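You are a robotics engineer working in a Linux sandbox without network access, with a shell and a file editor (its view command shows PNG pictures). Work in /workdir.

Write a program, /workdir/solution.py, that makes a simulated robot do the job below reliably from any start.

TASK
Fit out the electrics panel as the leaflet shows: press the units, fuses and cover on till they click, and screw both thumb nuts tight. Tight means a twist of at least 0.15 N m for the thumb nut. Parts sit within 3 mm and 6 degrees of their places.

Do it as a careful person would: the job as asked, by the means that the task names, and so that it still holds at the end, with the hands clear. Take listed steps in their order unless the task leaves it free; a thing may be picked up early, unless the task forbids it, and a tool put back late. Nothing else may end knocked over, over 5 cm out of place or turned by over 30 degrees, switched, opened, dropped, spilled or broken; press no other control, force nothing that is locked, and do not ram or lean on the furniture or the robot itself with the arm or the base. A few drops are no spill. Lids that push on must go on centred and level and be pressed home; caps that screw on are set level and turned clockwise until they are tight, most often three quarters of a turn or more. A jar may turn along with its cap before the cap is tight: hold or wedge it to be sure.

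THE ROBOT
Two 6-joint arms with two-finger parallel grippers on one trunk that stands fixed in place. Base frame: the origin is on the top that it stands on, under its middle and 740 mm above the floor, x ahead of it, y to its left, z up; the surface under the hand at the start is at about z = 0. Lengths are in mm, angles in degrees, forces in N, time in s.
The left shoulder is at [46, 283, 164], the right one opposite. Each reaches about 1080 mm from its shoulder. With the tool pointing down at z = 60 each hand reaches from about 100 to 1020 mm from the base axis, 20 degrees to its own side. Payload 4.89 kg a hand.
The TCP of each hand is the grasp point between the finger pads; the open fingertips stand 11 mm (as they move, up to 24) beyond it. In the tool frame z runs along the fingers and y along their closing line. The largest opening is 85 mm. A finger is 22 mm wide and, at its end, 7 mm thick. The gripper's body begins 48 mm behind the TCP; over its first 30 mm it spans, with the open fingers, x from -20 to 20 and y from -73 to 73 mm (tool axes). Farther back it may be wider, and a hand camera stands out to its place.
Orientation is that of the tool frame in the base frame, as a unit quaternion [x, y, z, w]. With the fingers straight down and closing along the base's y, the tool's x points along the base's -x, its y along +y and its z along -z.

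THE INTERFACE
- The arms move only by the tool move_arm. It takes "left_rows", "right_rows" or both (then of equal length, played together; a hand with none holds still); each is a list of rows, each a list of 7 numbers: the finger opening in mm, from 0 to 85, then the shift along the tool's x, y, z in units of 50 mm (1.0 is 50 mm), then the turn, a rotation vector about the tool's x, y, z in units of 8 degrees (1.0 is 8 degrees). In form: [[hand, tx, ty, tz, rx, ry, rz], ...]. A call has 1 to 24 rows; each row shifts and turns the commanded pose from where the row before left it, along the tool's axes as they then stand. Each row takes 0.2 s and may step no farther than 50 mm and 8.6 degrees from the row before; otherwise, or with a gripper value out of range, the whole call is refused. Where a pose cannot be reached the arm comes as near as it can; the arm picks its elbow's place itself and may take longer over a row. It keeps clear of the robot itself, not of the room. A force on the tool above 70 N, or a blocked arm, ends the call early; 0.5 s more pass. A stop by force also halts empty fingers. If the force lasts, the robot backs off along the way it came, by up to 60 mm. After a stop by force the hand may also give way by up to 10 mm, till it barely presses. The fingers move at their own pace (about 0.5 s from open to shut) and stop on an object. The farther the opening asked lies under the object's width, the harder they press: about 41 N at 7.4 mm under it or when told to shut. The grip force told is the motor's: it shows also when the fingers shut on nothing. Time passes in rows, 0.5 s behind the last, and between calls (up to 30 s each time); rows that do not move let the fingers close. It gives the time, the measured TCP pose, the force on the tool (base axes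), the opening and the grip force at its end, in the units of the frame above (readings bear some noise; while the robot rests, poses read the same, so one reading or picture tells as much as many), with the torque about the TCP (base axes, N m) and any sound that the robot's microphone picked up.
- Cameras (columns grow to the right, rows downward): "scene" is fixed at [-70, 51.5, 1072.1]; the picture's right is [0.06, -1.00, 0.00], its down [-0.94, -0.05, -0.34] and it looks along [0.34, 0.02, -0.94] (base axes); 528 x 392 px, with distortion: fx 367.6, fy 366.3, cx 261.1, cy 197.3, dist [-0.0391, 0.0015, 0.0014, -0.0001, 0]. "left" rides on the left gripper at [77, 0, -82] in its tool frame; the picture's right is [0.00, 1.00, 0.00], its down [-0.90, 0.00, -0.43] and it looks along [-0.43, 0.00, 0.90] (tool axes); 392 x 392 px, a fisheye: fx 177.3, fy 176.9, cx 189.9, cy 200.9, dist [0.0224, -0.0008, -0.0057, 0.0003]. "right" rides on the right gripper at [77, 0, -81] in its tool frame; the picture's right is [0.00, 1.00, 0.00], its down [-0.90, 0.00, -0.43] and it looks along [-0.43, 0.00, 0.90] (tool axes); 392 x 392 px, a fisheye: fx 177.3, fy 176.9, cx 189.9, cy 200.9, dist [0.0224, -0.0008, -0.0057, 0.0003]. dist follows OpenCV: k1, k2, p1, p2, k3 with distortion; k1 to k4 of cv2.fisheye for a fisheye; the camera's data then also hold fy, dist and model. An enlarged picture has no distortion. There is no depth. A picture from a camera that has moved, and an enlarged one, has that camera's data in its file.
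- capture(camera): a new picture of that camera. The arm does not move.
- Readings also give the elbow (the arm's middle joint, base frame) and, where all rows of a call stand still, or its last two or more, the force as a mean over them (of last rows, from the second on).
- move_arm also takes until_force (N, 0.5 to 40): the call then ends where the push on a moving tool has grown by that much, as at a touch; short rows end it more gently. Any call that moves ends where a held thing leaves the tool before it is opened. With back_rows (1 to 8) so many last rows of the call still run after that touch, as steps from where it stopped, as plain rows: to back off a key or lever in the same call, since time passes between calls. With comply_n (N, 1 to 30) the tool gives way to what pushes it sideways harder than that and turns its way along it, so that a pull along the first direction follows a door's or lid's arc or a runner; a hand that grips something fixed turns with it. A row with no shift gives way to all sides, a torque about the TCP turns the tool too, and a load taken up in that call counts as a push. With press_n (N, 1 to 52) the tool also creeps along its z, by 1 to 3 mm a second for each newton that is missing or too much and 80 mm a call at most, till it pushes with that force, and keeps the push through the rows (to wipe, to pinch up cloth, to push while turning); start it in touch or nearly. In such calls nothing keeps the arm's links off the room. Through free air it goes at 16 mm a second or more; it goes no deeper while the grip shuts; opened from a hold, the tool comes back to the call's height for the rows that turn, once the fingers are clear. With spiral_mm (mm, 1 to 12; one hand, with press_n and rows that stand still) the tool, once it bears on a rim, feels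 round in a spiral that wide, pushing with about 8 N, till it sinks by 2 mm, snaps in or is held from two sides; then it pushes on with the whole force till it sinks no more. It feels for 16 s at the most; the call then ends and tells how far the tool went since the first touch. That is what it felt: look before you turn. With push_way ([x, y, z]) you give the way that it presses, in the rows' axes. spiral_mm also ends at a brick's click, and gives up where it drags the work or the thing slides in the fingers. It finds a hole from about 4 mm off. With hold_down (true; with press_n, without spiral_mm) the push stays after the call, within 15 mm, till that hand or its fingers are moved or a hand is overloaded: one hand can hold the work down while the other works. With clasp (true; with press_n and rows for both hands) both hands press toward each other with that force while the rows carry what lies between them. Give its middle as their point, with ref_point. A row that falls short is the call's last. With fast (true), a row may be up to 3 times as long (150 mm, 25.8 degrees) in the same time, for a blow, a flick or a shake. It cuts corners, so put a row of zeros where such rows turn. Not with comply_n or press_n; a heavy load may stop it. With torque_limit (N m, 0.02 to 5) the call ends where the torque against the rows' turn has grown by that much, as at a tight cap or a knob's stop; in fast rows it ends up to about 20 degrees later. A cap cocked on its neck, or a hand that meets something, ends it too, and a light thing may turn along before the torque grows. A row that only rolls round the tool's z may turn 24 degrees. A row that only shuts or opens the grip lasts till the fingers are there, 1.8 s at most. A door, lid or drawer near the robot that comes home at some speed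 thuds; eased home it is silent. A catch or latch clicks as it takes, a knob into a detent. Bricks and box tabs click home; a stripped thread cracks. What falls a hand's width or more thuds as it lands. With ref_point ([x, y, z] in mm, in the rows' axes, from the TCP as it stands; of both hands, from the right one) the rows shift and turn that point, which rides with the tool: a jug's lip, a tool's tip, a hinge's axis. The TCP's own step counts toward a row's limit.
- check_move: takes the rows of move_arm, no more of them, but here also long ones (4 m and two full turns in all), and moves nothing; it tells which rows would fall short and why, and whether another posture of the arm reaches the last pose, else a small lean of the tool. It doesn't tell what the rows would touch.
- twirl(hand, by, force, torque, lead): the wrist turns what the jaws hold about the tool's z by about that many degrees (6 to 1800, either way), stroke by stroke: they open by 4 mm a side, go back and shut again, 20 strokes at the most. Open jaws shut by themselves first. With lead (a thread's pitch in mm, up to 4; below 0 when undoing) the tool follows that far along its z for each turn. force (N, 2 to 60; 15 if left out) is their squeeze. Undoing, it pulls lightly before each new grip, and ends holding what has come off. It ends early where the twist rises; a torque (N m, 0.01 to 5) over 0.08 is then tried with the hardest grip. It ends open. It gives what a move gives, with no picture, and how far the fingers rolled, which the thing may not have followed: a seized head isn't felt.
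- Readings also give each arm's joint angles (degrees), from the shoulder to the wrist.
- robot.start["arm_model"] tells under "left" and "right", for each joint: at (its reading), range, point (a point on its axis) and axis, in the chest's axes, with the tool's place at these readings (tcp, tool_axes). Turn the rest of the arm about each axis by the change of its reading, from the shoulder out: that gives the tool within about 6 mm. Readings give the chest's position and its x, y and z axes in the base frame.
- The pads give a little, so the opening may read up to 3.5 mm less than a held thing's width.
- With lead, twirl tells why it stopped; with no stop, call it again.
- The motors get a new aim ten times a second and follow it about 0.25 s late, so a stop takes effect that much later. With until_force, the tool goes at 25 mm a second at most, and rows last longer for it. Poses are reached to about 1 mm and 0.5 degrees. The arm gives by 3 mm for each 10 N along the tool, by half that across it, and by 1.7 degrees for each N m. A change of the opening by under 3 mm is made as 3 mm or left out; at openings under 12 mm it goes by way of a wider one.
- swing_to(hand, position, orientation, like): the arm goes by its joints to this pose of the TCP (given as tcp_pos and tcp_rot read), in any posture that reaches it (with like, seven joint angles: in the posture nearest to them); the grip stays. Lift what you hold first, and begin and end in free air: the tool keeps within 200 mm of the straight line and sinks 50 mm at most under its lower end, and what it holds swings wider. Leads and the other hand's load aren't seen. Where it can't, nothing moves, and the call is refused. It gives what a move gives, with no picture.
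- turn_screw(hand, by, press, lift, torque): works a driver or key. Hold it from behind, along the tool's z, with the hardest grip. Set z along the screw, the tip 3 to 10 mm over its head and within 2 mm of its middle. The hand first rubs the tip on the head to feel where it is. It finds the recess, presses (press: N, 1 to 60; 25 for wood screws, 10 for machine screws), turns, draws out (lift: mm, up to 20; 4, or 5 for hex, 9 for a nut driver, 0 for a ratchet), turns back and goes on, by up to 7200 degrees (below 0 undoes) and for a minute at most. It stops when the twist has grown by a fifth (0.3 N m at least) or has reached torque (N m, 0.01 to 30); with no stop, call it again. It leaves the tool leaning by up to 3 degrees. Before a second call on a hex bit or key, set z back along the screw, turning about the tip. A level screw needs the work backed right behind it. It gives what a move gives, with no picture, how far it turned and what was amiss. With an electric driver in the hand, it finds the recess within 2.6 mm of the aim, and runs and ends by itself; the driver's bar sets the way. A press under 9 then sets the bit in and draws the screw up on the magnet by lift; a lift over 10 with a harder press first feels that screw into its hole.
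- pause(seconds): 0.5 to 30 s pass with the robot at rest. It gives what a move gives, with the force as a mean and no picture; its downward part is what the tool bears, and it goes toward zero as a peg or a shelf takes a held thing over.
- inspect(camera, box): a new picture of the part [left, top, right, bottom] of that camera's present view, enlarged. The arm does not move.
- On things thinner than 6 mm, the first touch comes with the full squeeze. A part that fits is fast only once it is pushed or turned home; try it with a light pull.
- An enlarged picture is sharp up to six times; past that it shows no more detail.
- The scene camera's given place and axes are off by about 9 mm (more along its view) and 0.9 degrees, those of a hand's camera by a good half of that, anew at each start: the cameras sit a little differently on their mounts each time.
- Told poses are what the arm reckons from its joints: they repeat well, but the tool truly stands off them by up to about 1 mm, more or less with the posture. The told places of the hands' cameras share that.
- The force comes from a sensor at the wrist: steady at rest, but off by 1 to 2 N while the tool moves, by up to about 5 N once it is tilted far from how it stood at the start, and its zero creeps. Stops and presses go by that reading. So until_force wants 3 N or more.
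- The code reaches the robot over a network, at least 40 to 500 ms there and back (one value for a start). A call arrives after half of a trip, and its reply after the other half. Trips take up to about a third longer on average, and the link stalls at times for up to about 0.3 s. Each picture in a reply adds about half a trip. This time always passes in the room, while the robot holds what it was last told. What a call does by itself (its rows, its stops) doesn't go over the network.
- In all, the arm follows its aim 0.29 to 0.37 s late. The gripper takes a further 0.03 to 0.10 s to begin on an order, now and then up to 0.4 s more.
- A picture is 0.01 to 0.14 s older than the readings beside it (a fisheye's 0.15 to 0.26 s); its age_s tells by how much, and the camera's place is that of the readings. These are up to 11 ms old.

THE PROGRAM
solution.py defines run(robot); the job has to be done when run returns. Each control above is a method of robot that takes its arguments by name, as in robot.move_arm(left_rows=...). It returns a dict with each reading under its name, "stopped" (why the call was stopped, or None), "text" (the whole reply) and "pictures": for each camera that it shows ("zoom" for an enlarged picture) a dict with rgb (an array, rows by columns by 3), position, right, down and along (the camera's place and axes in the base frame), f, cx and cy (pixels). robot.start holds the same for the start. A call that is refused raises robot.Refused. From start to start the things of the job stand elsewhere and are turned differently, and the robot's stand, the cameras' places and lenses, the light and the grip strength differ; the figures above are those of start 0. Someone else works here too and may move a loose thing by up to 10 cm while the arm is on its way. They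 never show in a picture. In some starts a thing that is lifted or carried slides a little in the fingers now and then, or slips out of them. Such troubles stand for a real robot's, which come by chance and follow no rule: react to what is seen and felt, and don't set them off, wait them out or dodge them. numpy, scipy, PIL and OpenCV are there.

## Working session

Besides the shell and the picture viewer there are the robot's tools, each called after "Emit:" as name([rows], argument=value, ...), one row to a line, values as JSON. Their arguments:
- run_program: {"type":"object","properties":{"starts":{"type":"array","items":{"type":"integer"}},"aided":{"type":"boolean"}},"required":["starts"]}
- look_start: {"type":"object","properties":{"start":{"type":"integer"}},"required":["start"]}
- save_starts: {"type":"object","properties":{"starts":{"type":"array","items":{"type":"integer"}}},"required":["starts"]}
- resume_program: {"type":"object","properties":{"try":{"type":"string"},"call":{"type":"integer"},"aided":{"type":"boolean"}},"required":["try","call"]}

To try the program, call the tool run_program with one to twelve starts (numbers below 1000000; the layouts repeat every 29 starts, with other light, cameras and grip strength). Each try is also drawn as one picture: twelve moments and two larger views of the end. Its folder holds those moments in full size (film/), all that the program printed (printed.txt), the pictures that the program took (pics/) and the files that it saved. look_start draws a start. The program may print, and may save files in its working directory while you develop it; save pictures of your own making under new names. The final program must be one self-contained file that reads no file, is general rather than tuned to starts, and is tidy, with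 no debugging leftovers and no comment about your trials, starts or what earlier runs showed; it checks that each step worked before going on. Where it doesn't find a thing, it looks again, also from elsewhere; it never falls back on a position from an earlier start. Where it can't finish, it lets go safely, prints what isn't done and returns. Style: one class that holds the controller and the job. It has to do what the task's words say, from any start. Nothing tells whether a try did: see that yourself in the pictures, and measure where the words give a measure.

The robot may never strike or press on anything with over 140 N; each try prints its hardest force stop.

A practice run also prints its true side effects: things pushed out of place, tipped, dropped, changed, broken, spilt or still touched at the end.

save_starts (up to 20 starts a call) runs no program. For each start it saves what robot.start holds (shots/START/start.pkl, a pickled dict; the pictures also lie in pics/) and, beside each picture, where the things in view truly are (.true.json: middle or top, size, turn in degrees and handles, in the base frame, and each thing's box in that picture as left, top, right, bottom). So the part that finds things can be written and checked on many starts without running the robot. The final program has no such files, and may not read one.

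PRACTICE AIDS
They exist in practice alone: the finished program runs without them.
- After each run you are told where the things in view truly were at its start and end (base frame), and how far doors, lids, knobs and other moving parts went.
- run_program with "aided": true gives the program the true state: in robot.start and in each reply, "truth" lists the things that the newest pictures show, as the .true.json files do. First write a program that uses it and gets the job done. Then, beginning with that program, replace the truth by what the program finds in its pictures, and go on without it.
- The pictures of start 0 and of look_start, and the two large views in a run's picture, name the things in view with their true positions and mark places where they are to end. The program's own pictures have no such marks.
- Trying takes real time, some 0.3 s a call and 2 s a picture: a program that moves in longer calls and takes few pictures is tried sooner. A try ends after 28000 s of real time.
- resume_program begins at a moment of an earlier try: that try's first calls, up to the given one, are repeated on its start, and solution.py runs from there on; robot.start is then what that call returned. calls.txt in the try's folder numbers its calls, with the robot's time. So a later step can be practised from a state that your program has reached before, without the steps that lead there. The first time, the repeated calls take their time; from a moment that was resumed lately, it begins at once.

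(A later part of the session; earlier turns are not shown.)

```bash
cd /workdir; ls; ls dev dev/src runs; wc -l dev/*.py dev/src/*.py; cat dev/src/a_geom.py dev/src/b_edge.py
```

```text
dev
pics
runs
shots
solution.py
start0
dev:
__pycache__
a.png
b.png
ba0.py
ba1.py
c.png
devutil.py
he0.pkl
kin.py
lib0.py
m0.png
m1.png
m2.png
m3.png
m4.png
mont.py
panel.pkl
panelfit.py
sheet.py
src
truth.py
truth.txt

dev/src:
a_geom.py
b_edge.py

runs:
002_start1
004_start0
005_start0
006_start0
007_start0
008_start0
009_start0
   23 dev/ba0.py
   46 dev/ba1.py
    7 dev/devutil.py
   46 dev/kin.py
   93 dev/lib0.py
   19 dev/mont.py
   62 dev/panelfit.py
   13 dev/sheet.py
   14 dev/truth.py
  164 dev/src/a_geom.py
   89 dev/src/b_edge.py
  576 total
import itertools
from types import SimpleNamespace as Record

import cv2
import numpy as np
from scipy.spatial.transform import Rotation

# ----------------------------------------------------------------------------
# Poses. Lengths are in mm, angles in degrees, poses are 4 x 4 matrices.
# ----------------------------------------------------------------------------

X, Y, Z = np.eye(3)


def unit(v):
    v = np.asarray(v, float)
    return v / np.maximum(np.linalg.norm(v, axis=-1, keepdims=True), 1e-9)


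def pose(position=(0, 0, 0), rotation=np.eye(3)):
    T = np.eye(4)
    T[:3, :3], T[:3, 3] = rotation, position
    return T


def turn(vector):
    """The rotation matrix of a rotation vector."""
    return Rotation.from_rotvec(np.radians(vector)).as_matrix()


def turn_of(R):
    """The rotation vector of a rotation matrix."""
    return np.degrees(Rotation.from_matrix(R[..., :3, :3]).as_rotvec())


def angle_between(a, b):
    return np.degrees(np.arccos(np.clip(np.sum(unit(a) * unit(b), -1), -1, 1)))


def frame(position, z, x):
    """The pose with this z axis whose x axis is nearest to the given one."""
    z = unit(z)
    y = unit(np.cross(z, x))
    return pose(position, np.column_stack([np.cross(y, z), y, z]))


def inverse(T):
    return pose(-T[:3, :3].T @ T[:3, 3], T[:3, :3].T)


def apply(T, points):
    return np.asarray(points, float) @ T[:3, :3].T + T[:3, 3]


def moved(T, shift):
    """T shifted along the axes that it is given in."""
    return pose(T[:3, 3] + shift, T[:3, :3])


def nudged(T, step):
    """T shifted by step[:3] and turned about its own origin by step[3:]."""
    return pose(T[:3, 3] + step[:3], turn(step[3:]) @ T[:3, :3])


def difference(A, B):
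    """The step that takes B to A."""
    return np.r_[A[:3, 3] - B[:3, 3], turn_of(A[:3, :3] @ B[:3, :3].T)]


def pointing_down(position, yaw=0.0):
    return pose(position, turn(Z * yaw) @ np.diag([-1.0, 1.0, -1.0]))


# ----------------------------------------------------------------------------
# Shapes. Everything is made of convex solids and of flat marks on them.
# ----------------------------------------------------------------------------


def outline(sides):
    if sides == 4:
        return np.array([[1.0, 1], [-1, 1], [-1, -1], [1, -1]])
    angles = np.arange(sides) * 2 * np.pi / sides
    return np.column_stack([np.cos(angles), np.sin(angles)])


def solid(colour, rings, at=(0, 0), sides=4, rounding=0.0):
    """A convex solid through level rings (z, size along x, size along y), bottom to top."""
    low, high = rings[0][0] + rounding, rings[-1][0] - rounding
    corners = np.array([
        np.c_[at + outline(sides) * (np.array(size) / 2 - rounding), np.full(sides, np.clip(z, low, high))]
        for z, *size in rings])
    walls = unit(np.cross(np.roll(corners, -1, 1)[:-1] - corners[:-1], corners[1:] - corners[:-1]))
    normals = np.vstack([walls.reshape(-1, 3), -Z, Z])
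    offsets = (corners.reshape(-1, 3) @ normals.T).max(0) + rounding
    return Record(colour=colour, corners=corners, walls=walls, rounding=rounding, normals=normals, offsets=offsets)


def box(colour, size, z, at=(0, 0), rounding=0.0):
    return solid(colour, [(z[0], *size), (z[1], *size)], at, 4, rounding)


def drum(colour, diameter, z, at=(0, 0), rounding=0.0, sides=20):
    return solid(colour, [(z[0], diameter, diameter), (z[1], diameter, diameter)], at, sides, rounding)


def mark(size, z, at=(0, 0), sides=4, facing=1, colour=None):
    """A label or the rim of a hole on a level face."""
    return Record(corners=np.c_[at + outline(sides) * np.array(size) / 2, np.full(sides, z)],
                  normal=Z * facing, colour=colour)


def placed(solids, T):
    """The solids as they stand at T."""
    R = T[:3, :3]
    return [Record(colour=s.colour, corners=apply(T, s.corners), walls=s.walls @ R.T, rounding=s.rounding,
                   normals=s.normals @ R.T, offsets=s.offsets + s.normals @ R.T @ T[:3, 3]) for s in solids]


def gaps(points, solids):
    """How far each point is at least from the nearest solid; below 0 inside one."""
    result = np.full(len(points), np.inf)
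    for s in solids:
        result = np.minimum(result, (points @ s.normals.T - s.offsets).max(1))
    return result


def hidden(points, eye, solids, margin=-0.3):
    """Which points the solids, grown by the margin, hide from the eye."""
    result = np.zeros(len(points), bool)
    rays = eye - points
    for s in solids:
        rate = rays @ s.normals.T
        rate = np.where(np.abs(rate) < 1e-9, 1e-9, rate)
        cross = (s.offsets + margin - points @ s.normals.T) / rate
        enter = np.where(rate < 0, cross, 0).max(1)
        result |= np.maximum(enter, 0) < np.where(rate > 0, cross, 1).min(1).clip(None, 1)
    return result


def edges_of(solids, marks, step):
    """Points along all edges, with the way of the edge and the normals of the faces that meet there."""
    lines = []
    for s in solids:
        rings, sides = s.corners.shape[:2]
        faces = np.concatenate([np.tile(s.normals[-2], (1, sides, 1)), s.walls, np.tile(s.normals[-1], (1, sides, 1))])
        for r, k in itertools.product(range(rings), range(sides)):
            start = s.corners[r, k]
            lines.append((start, s.corners[r, (k + 1) % sides], faces[r, k], faces[r + 1, k], s.rounding, s.colour))
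            if r + 1 < rings:
                lines.append((start, s.corners[r + 1, k], s.walls[r, k - 1], s.walls[r, k], s.rounding, s.colour))
    for m in marks:
        lines += [(a, b, m.normal, m.normal, 0.0, m.colour) for a, b in zip(m.corners, np.roll(m.corners, -1, 0))]
    rows = []
    for a, b, n1, n2, rounding, colour in lines:
        count = max(1, int(np.linalg.norm(b - a) / step + 0.37))
        rows += [(a + (b - a) * (i + 0.5) / count, unit(b - a), n1, n2, rounding, colour) for i in range(count)]
    points, ways, n1, n2, rounding, colour = (np.array(column) for column in zip(*rows))
    bend = np.sum(n1 * n2, 1)
    return Record(points=points, ways=ways, n1=n1, n2=n2, rounding=rounding, colour=colour,
                  flat=bend > 0.9999, smooth=(bend > 0.9) & (bend <= 0.9999))


def shape(solids, marks=(), step=2.5):
    return Record(solids=list(solids), marks=list(marks), edges=edges_of(solids, marks, step))

# ----------------------------------------------------------------------------
# Fitting shapes to the edges in pictures. A view is an enlarged picture with
# its camera's pose, its lens and the solids that may hide something in it.
# ----------------------------------------------------------------------------


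def project(view, points):
    v = (points - view.camera[:3, 3]) @ view.camera[:3, :3]
    return view.centre + view.f * v[..., :2] / np.maximum(v[..., 2:], 1.0)


def sample(image, uv):
    """The image at the pixel positions uv (rows x columns x 2)."""
    return cv2.remap(image, uv.astype(np.float32), None, cv2.INTER_LINEAR, borderMode=cv2.BORDER_REPLICATE)


def in_picture(view, uv, border=4):
    return np.all((uv > border) & (uv < np.array(view.rgb.shape[1::-1]) - 1 - border), -1)


def tone(view, blur):
    """The picture, blurred, on a scale that evens out edges in bright and in dark places."""
    if blur not in view.tones:
        view.tones[blur] = np.log(cv2.GaussianBlur(view.rgb.astype(np.float32), (0, 0), blur) + 25)
    return view.tones[blur]


def visible_edges(model, T, view):
    """The edge points of the model at T that the view shows, and how their pixels move with them."""
    e, eye = model.edges, apply(inverse(T), view.camera[:3, 3])
    rays = unit(eye - e.points)
    d1, d2 = np.sum(e.n1 * rays, 1), np.sum(e.n2 * rays, 1)
    rim = (d1 > 0) != (d2 > 0)
    keep = np.flatnonzero(np.where(e.flat, d1 > 0.25, rim | (~e.smooth & (np.minimum(d1, d2) > 0.15))))
    rim, middle = rim[keep], unit(e.n1[keep] + e.n2[keep])
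    across = unit(np.cross(e.ways[keep], rays[keep]))
    across *= np.where(np.sum(across * middle, 1) < 0, -1.0, 1.0)[:, None]
    points = e.points[keep] + e.rounding[keep, None] * np.where(rim[:, None], across, middle)
    world = apply(T, points)
    uv = project(view, world)
    seen = in_picture(view, uv) & ~hidden(points, eye, model.solids)
    seen[seen] = ~hidden(world[seen], view.camera[:3, 3], view.screens, 0.5)
    keep, rim, world, uv, across = keep[seen], rim[seen], world[seen], uv[seen], across[seen] @ T[:3, :3].T
    along = unit(project(view, world + 0.1 * e.ways[keep] @ T[:3, :3].T) - uv)
    normal = along[:, ::-1] * [1, -1]
    normal *= np.where(np.sum(normal * (project(view, world + 0.1 * across) - uv), 1) < 0, -1.0, 1.0)[:, None]
    depth = (world - view.camera[:3, 3]) @ view.camera[:3, 2]
    slope = np.c_[normal, -np.sum(normal * (uv - view.centre), 1) / view.f] @ view.camera[:3, :3].T
    trust = np.where(rim | e.flat[keep], 1.0, 0.5 / (1 + e.rounding[keep]) ** 2)
    return Record(index=keep, rim=rim, world=world, uv=uv, along=along, normal=normal, slope=slope,
                  scale=view.f / depth, trust=trust, colour=e.colour[keep])


def match_edges(model, T, view, reach):
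    """Adds to the visible edges how far (mm) the picture's nearest edge lies from each, and how clear it is."""
    m = visible_edges(model, T, view)
    m.offset = m.clear = np.zeros(len(m.uv))
    if not len(m.uv):
        return m
    half = 12
    pitch = max(0.6, reach * np.median(m.scale) / half)
    blur = 0.8 if pitch < 1.1 else 1.4 if pitch < 2.2 else 2.4
    steps = np.arange(-half - 2, half + 3) * pitch
    line = m.uv[:, None] + steps[:, None] * m.normal[:, None]
    lanes = [sample(tone(view, blur), line + side * 2 * blur * m.along[:, None]) for side in (-1, 0, 1)]
    profile = sum(lanes) / 3
    rise = np.linalg.norm(profile[:, 2:] - profile[:, :-2], axis=2) / (2 * pitch)
    drift = np.linalg.norm(lanes[2] - lanes[0], axis=2)[:, 1:-1] / (4 * blur)
    strength = np.maximum(rise - drift, 0) * blur
    clear = strength ** 2 / (strength ** 2 + 0.025 ** 2)
    peak = (rise[:, 1:-1] >= rise[:, :-2]) & (rise[:, 1:-1] >= rise[:, 2:])
    near = np.exp(-2 * (steps[2:-2] / (reach * m.scale[:, None])) ** 2)
    merit = peak * near * clear[:, 1:-1] * strength[:, 1:-1] ** 0.3
    best, rows = merit.argmax(1), np.arange(len(m.uv))
    a, b, c = (rise[rows, best + i] for i in range(3))
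    fraction = np.clip(0.5 * (a - c) / np.minimum(a - 2 * b + c, -1e-9), -0.5, 0.5)
    m.offset = (steps[best + 2] + fraction * pitch) / m.scale
    m.clear = clear[rows, best + 1] * (merit[rows, best] > 0)
    return m


def edge_rows(m, centre):
    """How the matched offsets change with a step (shift, and turn about the centre) of the model."""
    return np.c_[m.slope, np.radians(np.cross(m.world - centre, m.slope))]


def edge_weights(m, residual, width):
    return m.trust * m.clear / (1 + (residual / width) ** 2) ** 2
```

```bash
cd /workdir; cat dev/kin.py dev/lib0.py dev/panelfit.py dev/devutil.py dev/truth.py dev/sheet.py; cat solution.py; grep TOUCH runs/009_start0/printed.txt
```

```text
import numpy as np
from scipy.spatial.transform import Rotation as Rot
# ideal UR geometry, left arm; right arm is its mirror image in y
BASE=np.array([60.,420.,163.9]); A2=425.; A3=392.; D4=134.; D5=100.; D6=242.
LIM=np.array([[-170,170],[-95,112],[2,164],[-66,273],[-170,170],[-175,175.]])
M=np.diag([1.,-1,1,1])
def rv(a,deg): return Rot.from_rotvec(np.asarray(a,float)*np.radians(deg)).as_matrix()
def fk(h,q):
    q1,q2,q3,q4,q5,q6=np.radians(q)
    e=np.array([np.cos(q1),-np.sin(q1),0]); l=np.array([np.sin(q1),np.cos(q1),0]); Z=np.array([0,0,1.])
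    el=BASE+A2*(np.sin(q2)*e+np.cos(q2)*Z); w1=el+A3*(np.sin(q2+q3)*e+np.cos(q2+q3)*Z)
    ph=q2+q3-q4; a=np.cos(ph)*e-np.sin(ph)*Z; up=np.sin(ph)*e+np.cos(ph)*Z
    w2=w1-D4*l; w3=w2+D5*a
    z=-np.cos(q5)*l-np.sin(q5)*up
    x0=-a; y0=np.cross(z,x0)
    x=np.cos(q6)*x0-np.sin(q6)*y0
    T=np.eye(4); T[:3,0]=x; T[:3,1]=np.cross(z,x); T[:3,2]=z; T[:3,3]=w3+D6*z
    return M@T@M if h=='right' else T
def ik(h,T):
    if h=='right': T=M@T@M
    x,z=T[:3,0],T[:3,2]; w3=T[:3,3]-D6*z-BASE; Z=np.array([0,0,1.])
    r=np.hypot(w3[0],w3[1]); out=[]
    if r<D4: return out
    for s1 in (1,-1):
        be=np.arctan2(w3[1],w3[0]); th=be+(np.arcsin(D4/r) if s1>0 else np.pi-np.arcsin(D4/r))
        e=np.array([np.cos(th),np.sin(th),0]); l=np.array([-e[1],e[0],0])
        for s5 in (1,-1):
            q5=s5*np.arccos(np.clip(-z@l,-1,1))
            if abs(np.sin(q5))<1e-6: continue
            up=-(z+np.cos(q5)*l)/np.sin(q5); ph=np.arctan2(up@e,up@Z); a=np.cos(ph)*e-np.sin(ph)*Z
            w1=w3-D5*a; u,v=w1@e,w1@Z
            c=(u*u+v*v-A2*A2-A3*A3)/(2*A2*A3)
            if abs(c)>1: continue
            q3=np.arccos(c); q2=np.arctan2(u,v)-np.arctan2(A3*np.sin(q3),A2+A3*c)
            q6=np.arctan2(-x@np.cross(z,-a),-x@a)
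            q=np.degrees([-th,q2,q3,q2+q3-ph,q5,q6]); mid=LIM.mean(1); q=(q-mid+180)%360-180+mid
            if (q>=LIM[:,0]).all() and (q<=LIM[:,1]).all(): out.append(q)
    return out
def q_of(r,h): return np.delete(np.array(r[h+'_joint angles'],float),2)
if __name__=='__main__':
    import pickle
    for s in range(0,29,4):
        d=pickle.load(open(f'/workdir/shots/{s}/start.pkl','rb'))
        for h in('left','right'):
            q=q_of(d,h); T=fk(h,q); R=Rot.from_quat(d[h+'_tcp_rot']).as_matrix()
            print(s,h,np.round(T[:3,3]-d[h+'_tcp_pos'],1),np.round(np.degrees(Rot.from_matrix(R.T@T[:3,:3]).as_rotvec()),2),q,[np.round(a) for a in ik(h,T)][:2],d['arm_model'][h]['point'][0],d['chest position'])
import numpy as np, pickle, os
from scipy.spatial.transform import Rotation as Rot
def pose(r,h):
    T=np.eye(4); T[:3,:3]=Rot.from_quat(r[h+'_tcp_rot']).as_matrix(); T[:3,3]=r[h+'_tcp_pos']; return T
DOWN=np.diag([-1.,1,-1])
def mk(p,yaw=0,tilt=0,roll=0):
    T=np.eye(4); T[:3,:3]=Rot.from_euler('z',yaw,degrees=True).as_matrix()@DOWN@Rot.from_euler('YX',[tilt,roll],degrees=True).as_matrix(); T[:3,3]=p; return T
class B:
    def __init__(s,robot):
        s.robot=robot; s.r=robot.start; s.g={h:85 for h in('left','right')}
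    def rows(s,h,T,g=None,step=45):
        A=pose(s.r,h); g=s.g[h] if g is None else g; s.g[h]=g
        rv=Rot.from_matrix(A[:3,:3].T@T[:3,:3]).as_rotvec(); d=T[:3,3]-A[:3,3]
        n=int(max(1,np.ceil(np.linalg.norm(d)/step),np.ceil(np.degrees(np.linalg.norm(rv))/8)))
        out=[];R=A[:3,:3]
        for i in range(n):
            out.append([g,*(R.T@d/n/50),*(np.degrees(rv)/n/8)]); R=R@Rot.from_rotvec(rv/n).as_matrix()
        return [[float(v) for v in r] for r in out]
    def go(s,h,T,g=None,step=45,**k):
        rows=s.rows(h,T,g,step)
        for i in range(0,len(rows),24):
            s.r=s.robot.move_arm(**{h+'_rows':rows[i:i+24]},**k)
            if s.r['stopped']: print('STOP',s.r['stopped']); break
        P=pose(s.r,h)
        print(h,'err',np.round(P[:3,3]-T[:3,3],2),np.round(np.degrees(Rot.from_matrix(P[:3,:3].T@T[:3,:3]).as_rotvec()),2),s.r[h+'_joint angles'])
        return s.r

import cv2
def cam_of(p):
    T=np.eye(4); T[:3,0]=p['right']; T[:3,1]=p['down']; T[:3,2]=p['along']; T[:3,3]=p['position']
    u,_,v=np.linalg.svd(T[:3,:3]); T[:3,:3]=u@v
    return T
def fish(p,v):
    v=np.asarray(v,float); r=np.hypot(v[...,0],v[...,1]); th=np.arctan2(r,v[...,2]); k=p['dist']
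    d=th*(1+k[0]*th**2+k[1]*th**4+k[2]*th**6+k[3]*th**8)/np.maximum(r,1e-9)
    return np.stack([p['cx']+p['f']*d*v[...,0],p['cy']+p['fy']*d*v[...,1]],-1)
class C(B):
    def __init__(s,robot):
        super().__init__(robot); s.shots=[]
        st=robot.start
        s.lens={h:st['pictures'][h] for h in('left','right') if h in st['pictures']}
        s.mount={h:np.linalg.inv(pose(st,h))@cam_of(st['pictures'][h]) for h in s.lens}
    def settle(s):
        s.r=s.robot.pause(seconds=0.5)
    def zoom(s,h,P,rad,tag=''):
        Cm=pose(s.r,h)@s.mount[h]
        v=Cm[:3,:3].T@(np.array(P,float)-Cm[:3,3])
        uv=fish(s.lens[h],v); w=177*np.arctan(rad/np.linalg.norm(v))
        box=[float(x) for x in np.clip([uv[0]-w,uv[1]-w,uv[0]+w,uv[1]+w],0,392)]
        r=s.robot.inspect(camera=h,box=[int(round(b)) for b in box]); p=r['pictures']['zoom']
        p=dict(p,hand=h,tcp=pose(s.r,h),box=box,tag=tag,opening=s.r[h+'_opening'],other=pose(s.r,'left' if h=='right' else 'right'),truth=r.get('truth'))
        s.shots.append(p); return p
    def cap(s,h,tag=''):
        r=s.robot.capture(camera=h); p=r['pictures'][h]
        p=dict(p,hand=h,tcp=pose(s.r,h) if h!='scene' else None,tag=tag,truth=r.get('truth')); s.shots.append(p); return p
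    def view(s,h,P,dist,yaw,tilt=0,roll=0):
        """tool pose whose camera looks at P along its axis"""
        T=mk([0,0,0],yaw,tilt,roll); Cm=T@s.mount[h]
        T[:3,3]=np.array(P)-dist*Cm[:3,2]-Cm[:3,3]
        return T
    def save(s,name='shots.pkl'):
        pickle.dump(s.shots,open(name,'wb'))

from kin import fk,ik,q_of
def axes(z,x,p):
    z=np.array(z,float); z/=np.linalg.norm(z); x=np.array(x,float); x-=z*(x@z); x/=np.linalg.norm(x)
    T=np.eye(4); T[:3,0]=x; T[:3,1]=np.cross(z,x); T[:3,2]=z; T[:3,3]=p; return T
def shift(T,d):
    T=T.copy(); T[:3,3]+=T[:3,:3]@np.array(d,float); return T
def to_rows(A,Ts,g):
    out=[]
    for T in Ts:
        D=np.linalg.inv(A)@T; out.append([float(g),*map(float,D[:3,3]/50),*map(float,np.degrees(Rot.from_matrix(D[:3,:3]).as_rotvec())/8)]); A=T
    return out
def goj(s,h,T,g=None):
    g=s.g[h] if g is None else g; s.g[h]=g
    q0=q_of(s.r,h); sol=[q for q in ik(h,T) if q[4]>0 and abs(q[0])<130]
    if not sol: print('NO IK',h); return
    q=min(sol,key=lambda q:np.abs(q-q0).sum())
    n=1
    while True:
        Ts=[fk(h,q0+(q-q0)*(i+1)/n) for i in range(n)]; rows=to_rows(pose(s.r,h),Ts,g); a=np.array(rows)
        if np.linalg.norm(a[:,1:4],axis=1).max()<0.98 and np.linalg.norm(a[:,4:],axis=1).max()<1.05: break
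        n+=1
    for i in range(0,n,24):
        s.r=s.robot.move_arm(**{h+'_rows':rows[i:i+24]})
        if s.r['stopped']: print('STOP',s.r['stopped'],s.r['text'][:300]); break
    P=pose(s.r,h)
    print(h,'J err',np.round(P[:3,3]-T[:3,3],2),np.round(np.degrees(Rot.from_matrix(P[:3,:3].T@T[:3,:3]).as_rotvec()),2),s.r[h+'_joint angles'])
C.goj=goj
def grip(s,h,g):
    s.g[h]=g; s.r=s.robot.move_arm(**{h+'_rows':[[g,0,0,0,0,0,0]]}); print('grip',h,g,s.r[h+'_opening'],s.r[h+'_grasp_force'])
C.grip=grip
from devutil import *
import numpy; numpy.set_printoptions(suppress=True,linewidth=200)
globals().update(load('a','b'))
from lib0 import cam_of
from sheet import sheet
D=dict(zp=32.,zs=42.,zf=44.,zt=58.,zc=33.5,zstud=140.,
 ix=55.,iy=-85.,iw=31.,ih=15.,rx=4.,ry=-85.,rw=21.,rh=17.,ex=-50.,ey=-40.,ew=21.,eh=21.,fx=-50.,fy=-105.,fw=17.,fh=11.,wall=5.,
 bx=-46.,by=70.,pitch=24.,sl=15.5,sw=2.5,bw=30.,bl=99.,lx=-73.,ly=70.,lw=11.,ll=17.,cx=77.,cy=127.,cd=9.,
 tx=50.,ty=55.,tw=47.,tl=115.,twall=3.,sx=50.,sy=55.,sp=72.,sd=6.,pw=166.,pl=266.,basew=37.,basel=106.,zb=36.)
def panel(d):
    d=Record(**d); S=[];M=[]
    for x,y,w,h in[(d.ix,d.iy,d.iw,d.ih),(d.rx,d.ry,d.rw,d.rh),(d.ex,d.ey,d.ew,d.eh),(d.fx,d.fy,d.fw,d.fh)]:
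        S.append(box('white',(h+2*d.wall,w+2*d.wall),(d.zp,d.zs),(x,y))); M.append(mark((h,w),d.zs,(x,y)))
    S.append(box('grey',(d.bw,d.bl),(d.zb,d.zf),(d.bx,d.by)))
    S.append(box('grey',(d.basew,d.basel),(d.zp,d.zb),(d.bx,d.by)))
    for i in range(4):
        M.append(mark((d.sl,d.sw),d.zf,(d.bx,d.by+(i-1.5)*d.pitch))); M.append(mark((d.lw,d.ll),d.zp,(d.lx,d.ly+(i-1.5)*d.pitch)))
    for a in(1,-1):
        for b in(1,-1): M.append(mark((d.cd,d.cd),d.zc,(a*d.cx,b*d.cy),sides=12))
    S.append(box('dark',(d.tw+2*d.twall,d.tl+2*d.twall),(d.zp,d.zt),(d.tx,d.ty))); M.append(mark((d.tw,d.tl),d.zt,(d.tx,d.ty)))
    for a in(1,-1): S.append(drum('grey',d.sd,(42,d.zstud),(d.sx,d.sy+a*d.sp),sides=16))
    return shape(S,M,2.03)
S=[s for s in pickle.load(open('/workdir/runs/008_start0/shots.pkl','rb')) if s.get('tag')=='cal']
grp=[i//3 for i in range(len(S))]
S2=pickle.load(open('/workdir/runs/006_start0/shots.pkl','rb'))[10:28]; S+=S2; grp+=list(range(grp[-1]+1,grp[-1]+1+len(S2)))
S2=pickle.load(open('/workdir/runs/007_start0/shots.pkl','rb'))[15:19]; S+=S2; grp+=[grp[-1]+1]*2+[grp[-1]+2]*2
def mkview(s,C): return Record(rgb=s['rgb'],f=s['f'],centre=np.array([s['cx'],s['cy']]),camera=C,screens=[],tones={})
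def draw(model,T,v,k=2):
    im=cv2.resize(v.rgb,None,fx=k,fy=k,interpolation=cv2.INTER_CUBIC); m=visible_edges(model,T,v)
    for p in m.uv: cv2.circle(im,tuple(np.round(((p+.5)*k-.5)*16).astype(int)),16,(255,0,255),-1,cv2.LINE_AA,4)
    return im
if __name__=='__main__':
    V=[mkview(s,cam_of(s)) for s in S]
    he={'right':np.array([.8,2.7,0,-.53,.18,-.55]),'left':np.array([-4,1.4,1,.35,-.25,-.05])}
    he={h:pose(x[:3],turn(x[3:])) for h,x in he.items()}
    T=pose((363,55,0)); keys=list(D); G=max(grp)+1; dg=np.zeros((G,6))
    nk=len(keys); n=nk+6+12+6*G
    for it,reach in enumerate([4,3,3,2,2,1.5,1,1,.8,.8]):
        mod=panel(D); dP=[]
        for k in keys:
            e=panel({**D,k:D[k]+1e-4}).edges.points; dP.append((e-mod.edges.points)/1e-4 if e.shape==mod.edges.points.shape else 0*mod.edges.points)
        dP=np.array(dP); H=np.zeros((n,n)); b=np.zeros(n); rs=[]
        for s,v,g in zip(S,V,grp):
            C0=cam_of(s)@he[s['hand']]; v.camera=nudged(C0,dg[g])
            m=match_edges(mod,T,v,reach)
            if not len(m.uv): continue
            J=np.zeros((len(m.uv),n)); J[:,:nk]=np.einsum('knj,nj->nk',dP[:,m.index]@T[:3,:3].T,m.slope)
            J[:,nk:nk+6]=edge_rows(m,T[:3,3]); Jc=-edge_rows(m,v.camera[:3,3]); R=v.camera[:3,:3]
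            o=nk+6+(6 if s['hand']=='left' else 0); J[:,o:o+3]=Jc[:,:3]@R; J[:,o+3:o+6]=Jc[:,3:]@R
            J[:,nk+18+6*g:nk+24+6*g]=Jc
            w=edge_weights(m,m.offset,reach/2.5)/(reach*0.4)**2; H+=J.T@(J*w[:,None]); b+=J.T@(w*m.offset); rs.append(m.offset[m.clear>.5])
        pr=np.r_[np.full(nk,1/3**2),1e-2,1e-2,1e6,1e2,1e2,1,np.full(12,1e-2),np.tile([1/.4**2]*3+[1/.05**2]*3,G)]
        H+=np.diag(pr); b[nk+18:]-=pr[nk+18:]*dg.ravel()
        x=np.linalg.solve(H,b)
        for k,dx in zip(keys,x): D[k]+=dx
        T=nudged(T,x[nk:nk+6])
        for h,o in(('right',nk+6),('left',nk+12)): he[h]=he[h]@pose(x[o:o+3],turn(x[o+3:o+6]))
        dg+=x[nk+18:].reshape(G,6)
        print(it,reach,np.median(np.abs(np.concatenate(rs))).round(3),difference(T,np.eye(4)).round(2),[difference(he[h],np.eye(4)).round(2) for h in he])
    print({k:round(float(v),2) for k,v in D.items()}); print(np.abs(dg).mean(0).round(2),np.abs(dg).max(0).round(2))
    pickle.dump((D,T,he),open('/workdir/dev/panel.pkl','wb'))
    mod=panel(D); sheet([draw(mod,T,V[i]) for i in(0,1,2,13,58,59)],'/workdir/dev/a.png',3,size=640)
import sys,pickle,glob
sys.path.insert(0,'/workdir/dev')
def load(*names):
    g={}
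    for f in sorted(glob.glob('/workdir/dev/src/*.py')):
        if not names or f.split('/')[-1][0] in names: exec(compile(open(f).read(),f,'exec'),g)
    return g
import json,collections
A=collections.defaultdict(list)
for s in range(29):
    T={}
    for c in ['scene','left','right']:
        for t in json.load(open(f'shots/{s}/pics/000_{c}.true.json'))['things']:
            T[(t['name'],tuple(t.get('centre',[])))]=t
    for t in T.values(): A[t['name']].append((s,t))
for n,L in A.items():
    print('==',n,L[0][1].get('size'))
    for s,t in L:
        if 'size' in t: print('  ',s,[int(v) for v in t['centre']],int(t['yaw']),t['tilt'],[int(v) for v in t['foot_top_z']], t['size'] if t['size']!=L[0][1]['size'] else '', end=';')
        else: print('  ',s,t)
    print()
import sys,pickle,cv2,numpy as np
def sheet(ims,out,cols=4,tags=None,size=392):
    L=[]
    for i,im in enumerate(ims):
        k=size/max(im.shape[:2]); im=cv2.resize(im,None,fx=k,fy=k,interpolation=cv2.INTER_CUBIC if k>1 else cv2.INTER_AREA)
        im=cv2.copyMakeBorder(im,0,size-im.shape[0],0,size-im.shape[1],0)
        cv2.putText(im,str(tags[i] if tags else i),(3,14),0,0.5,(255,255,0),1); L.append(im)
    while len(L)%cols: L.append(L[0]*0)
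    cv2.imwrite(out,np.vstack([np.hstack(L[i:i+cols]) for i in range(0,len(L),cols)])[:,:,::-1])
if __name__=='__main__':
    S=pickle.load(open(sys.argv[1],'rb')); idx=eval(sys.argv[2]) if len(sys.argv)>2 else range(len(S))
    idx=[i for i in idx if i<len(S)]
    sheet([S[i]['rgb'] for i in idx],sys.argv[5] if len(sys.argv)>5 else '/workdir/dev/a.png',int(sys.argv[3]) if len(sys.argv)>3 else 4,[f"{i} {S[i].get('tag','')} f{S[i]['f']:.0f}" for i in idx],int(sys.argv[4]) if len(sys.argv)>4 else 392)
import numpy as np, pickle, sys, os, time
def run(robot):
    sys.path.insert(0,'/workdir/dev')
    from lib0 import C,mk,axes,shift,pose
    b=C(robot); t0=time.time()
    for h,s in(('right',1),('left',-1)):
        b.goj(h,mk([400,-450*s,300],0),0)
    for h,s in(('right',1),('left',-1)):
        b.goj(h,mk([300,0,220],0),0)
        for name,P in [('table',[160,0,0]),('board',[230,0,12]),('panel',[358,130,30]),('sock',[311,15+12.5,42]),('block',[315,127,44]),('tray',[413-26,112,55]),('floor',[413,112,30]),('stud',[413,39,140])]:
            P=np.array(P,float)
            T=mk(P+[0,0,36],90*s if name in('tray','floor') else 0); U=T.copy(); U[2,3]=190
            b.goj(h,U); b.go(h,T)
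            b.r=robot.move_arm(**{h+'_rows':[[0,0,0,0.04,0,0,0]]*12},until_force=4); b.settle()
            print('TOUCH',h,name,b.r[h+'_tcp_pos'],b.r[h+'_contact_force'])
            b.go(h,U)
        b.goj(h,mk([400,-450*s,300],0),85)
    h='right'
    for T in (mk([260,-60,200],0,20),mk([200,-170,200],60,20)):
        b.goj(h,T); b.settle(); b.cap(h,'stand'); b.zoom(h,[20,0,70],130,'stand')
    b.save()
TOUCH right table [159.3, 0.1, 24.0] [-0.3, 0.0, 0.2]
TOUCH right board [230.4, -0.2, 35.7] [0.2, 0.2, 1.0]
TOUCH right panel [357.4, 130.2, 55.4] [0.1, 0.0, 1.0]
TOUCH right sock [310.3, 26.6, 67.6] [-0.5, 0.2, 0.9]
TOUCH right block [315.5, 126.8, 69.4] [-0.1, 0.1, 0.5]
TOUCH right tray [387.7, 111.8, 77.3] [0.1, 0.2, 0.7]
TOUCH right floor [413.6, 112.0, 55.4] [0.3, 0.3, 0.5]
TOUCH right stud [413.4, 38.9, 163.3] [0.2, 0.1, 0.5]
TOUCH left table [160.4, -1.1, 23.6] [0.1, 0.2, 0.0]
TOUCH left board [230.4, 0.5, 35.7] [0.2, 0.2, 0.2]
TOUCH left panel [358.6, 130.7, 55.8] [0.3, 0.2, 0.1]
TOUCH left sock [310.2, 27.6, 67.8] [-0.3, 0.1, 0.0]
TOUCH left block [315.4, 127.2, 69.9] [0.0, 0.4, 0.0]
TOUCH left tray [387.2, 112.1, 77.6] [-0.4, -0.1, 0.7]
TOUCH left floor [413.5, 111.2, 55.7] [-0.3, 0.0, 0.6]
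TOUCH left stud [412.7, 38.5, 163.5] [-0.3, 0.0, 0.2]
```

View /workdir/start0/pics/000_scene.png

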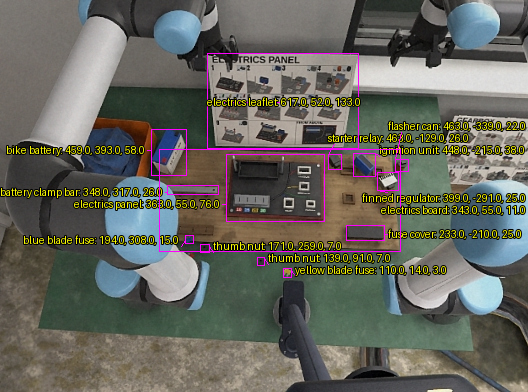

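```bash
cd /workdir; python3 dev/sheet.py runs/009_start0/shots.pkl "range(4)" 4 450 dev/a.png; python3 dev/sheet.py runs/006_start0/shots.pkl "range(30)" 6 300 dev/b.png; cat shots/0/pics/000_scene.true.json | head -c 2500; ls runs/009_start0
```

```text
{"time_s": 0.0, "things": [{"name": "bike battery", "centre": [459.0, 393.0, 58.0], "size": [113.0, 46.0, 91.0], "yaw": -16.0, "tilt": 0, "foot_top_z": [12.0, 103.0], "box": [151, 129, 186, 175]}, {"name": "battery clamp bar", "centre": [348.0, 317.0, 26.0], "size": [164.0, 18.0, 8.0], "yaw": -90.0, "tilt": 0, "foot_top_z": [22.0, 30.0], "box": [167, 185, 218, 194]}, {"name": "thumb nut", "centre": [171.0, 259.0, 7.0], "size": [23.0, 23.0, 14.0], "yaw": 170.0, "tilt": 0, "foot_top_z": [0.0, 14.0], "box": [200, 244, 209, 252]}, {"name": "thumb nut", "centre": [139.0, 91.0, 7.0], "size": [23.0, 23.0, 14.0], "yaw": 59.0, "tilt": 0, "foot_top_z": [0.0, 14.0], "box": [257, 257, 264, 265]}, {"name": "red blade fuse", "centre": [145.0, 300.0, 3.0], "size": [6.0, 19.0, 19.0], "yaw": 61.0, "tilt": 87, "foot_top_z": [-1.0, 7.0]}, {"name": "blue blade fuse", "centre": [194.0, 308.0, 15.0], "size": [6.0, 19.0, 19.0], "yaw": 20.0, "tilt": 87, "foot_top_z": [11.0, 19.0], "box": [185, 235, 193, 243]}, {"name": "yellow blade fuse", "centre": [110.0, 14.0, 3.0], "size": [6.0, 19.0, 19.0], "yaw": 157.0, "tilt": 87, "foot_top_z": [-1.0, 7.0], "box": [283, 268, 291, 277]}, {"name": "green blade fuse", "centre": [241.0, 440.0, 3.0], "size": [6.0, 19.0, 19.0], "yaw": -130.0, "tilt": 87, "foot_top_z": [-1.0, 7.0]}, {"name": "fuse cover", "centre": [233.0, -210.0, 25.0], "size": [105.0, 35.0, 26.0], "yaw": -90.0, "tilt": 0, "foot_top_z": [12.0, 38.0], "box": [346, 225, 384, 240]}, {"name": "ignition unit", "centre": [448.0, -215.0, 38.0], "size":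 [62.0, 24.0, 51.0], "yaw": 41.0, "tilt": 3, "foot_top_z": [12.0, 64.0], "box": [353, 153, 375, 176]}, {"name": "finned regulator", "centre": [399.0, -291.0, 25.0], "size": [46.0, 26.0, 43.0], "yaw": 117.0, "tilt": 90, "foot_top_z": [12.0, 38.0], "box": [377, 172, 398, 190]}, {"name": "starter relay", "centre": [463.0, -129.0, 26.0], "size": [28.0, 28.0, 37.0], "yaw": -142.0, "tilt": 90, "foot_top_z": [12.0, 40.0], "box": [328, 154, 341, 169]}, {"name": "flasher can", "centre": [463.0, -339.0, 22.0], "size": [30.0, 30.0, 43.0], "yaw": -75.0, "tilt": 180, "foot_top_z": [0.0, 43.0], "box": [395, 159, 408, 171]}, {"name": "electrics leaflet", "centre": [617.0, 52.0, 133.0], "size": [420.0, 193.0, 265.0], "yaw": -88.0, "tilt": 0, "foot_top_z": [0.0, 265.0], "box": [207, 53, 358, 148]}, {"name": "electrics panel", "centre": [363.0, 55.0, 76.0], "size": [290.0, 190.0, 128.0], "yaw": -90.0, "tilt": 0, "foot_top_z": [12.0, 140.0], "box": [226, 15calls.txt
film
film.png
pics
printed.txt
shots.pkl
solution.py
```

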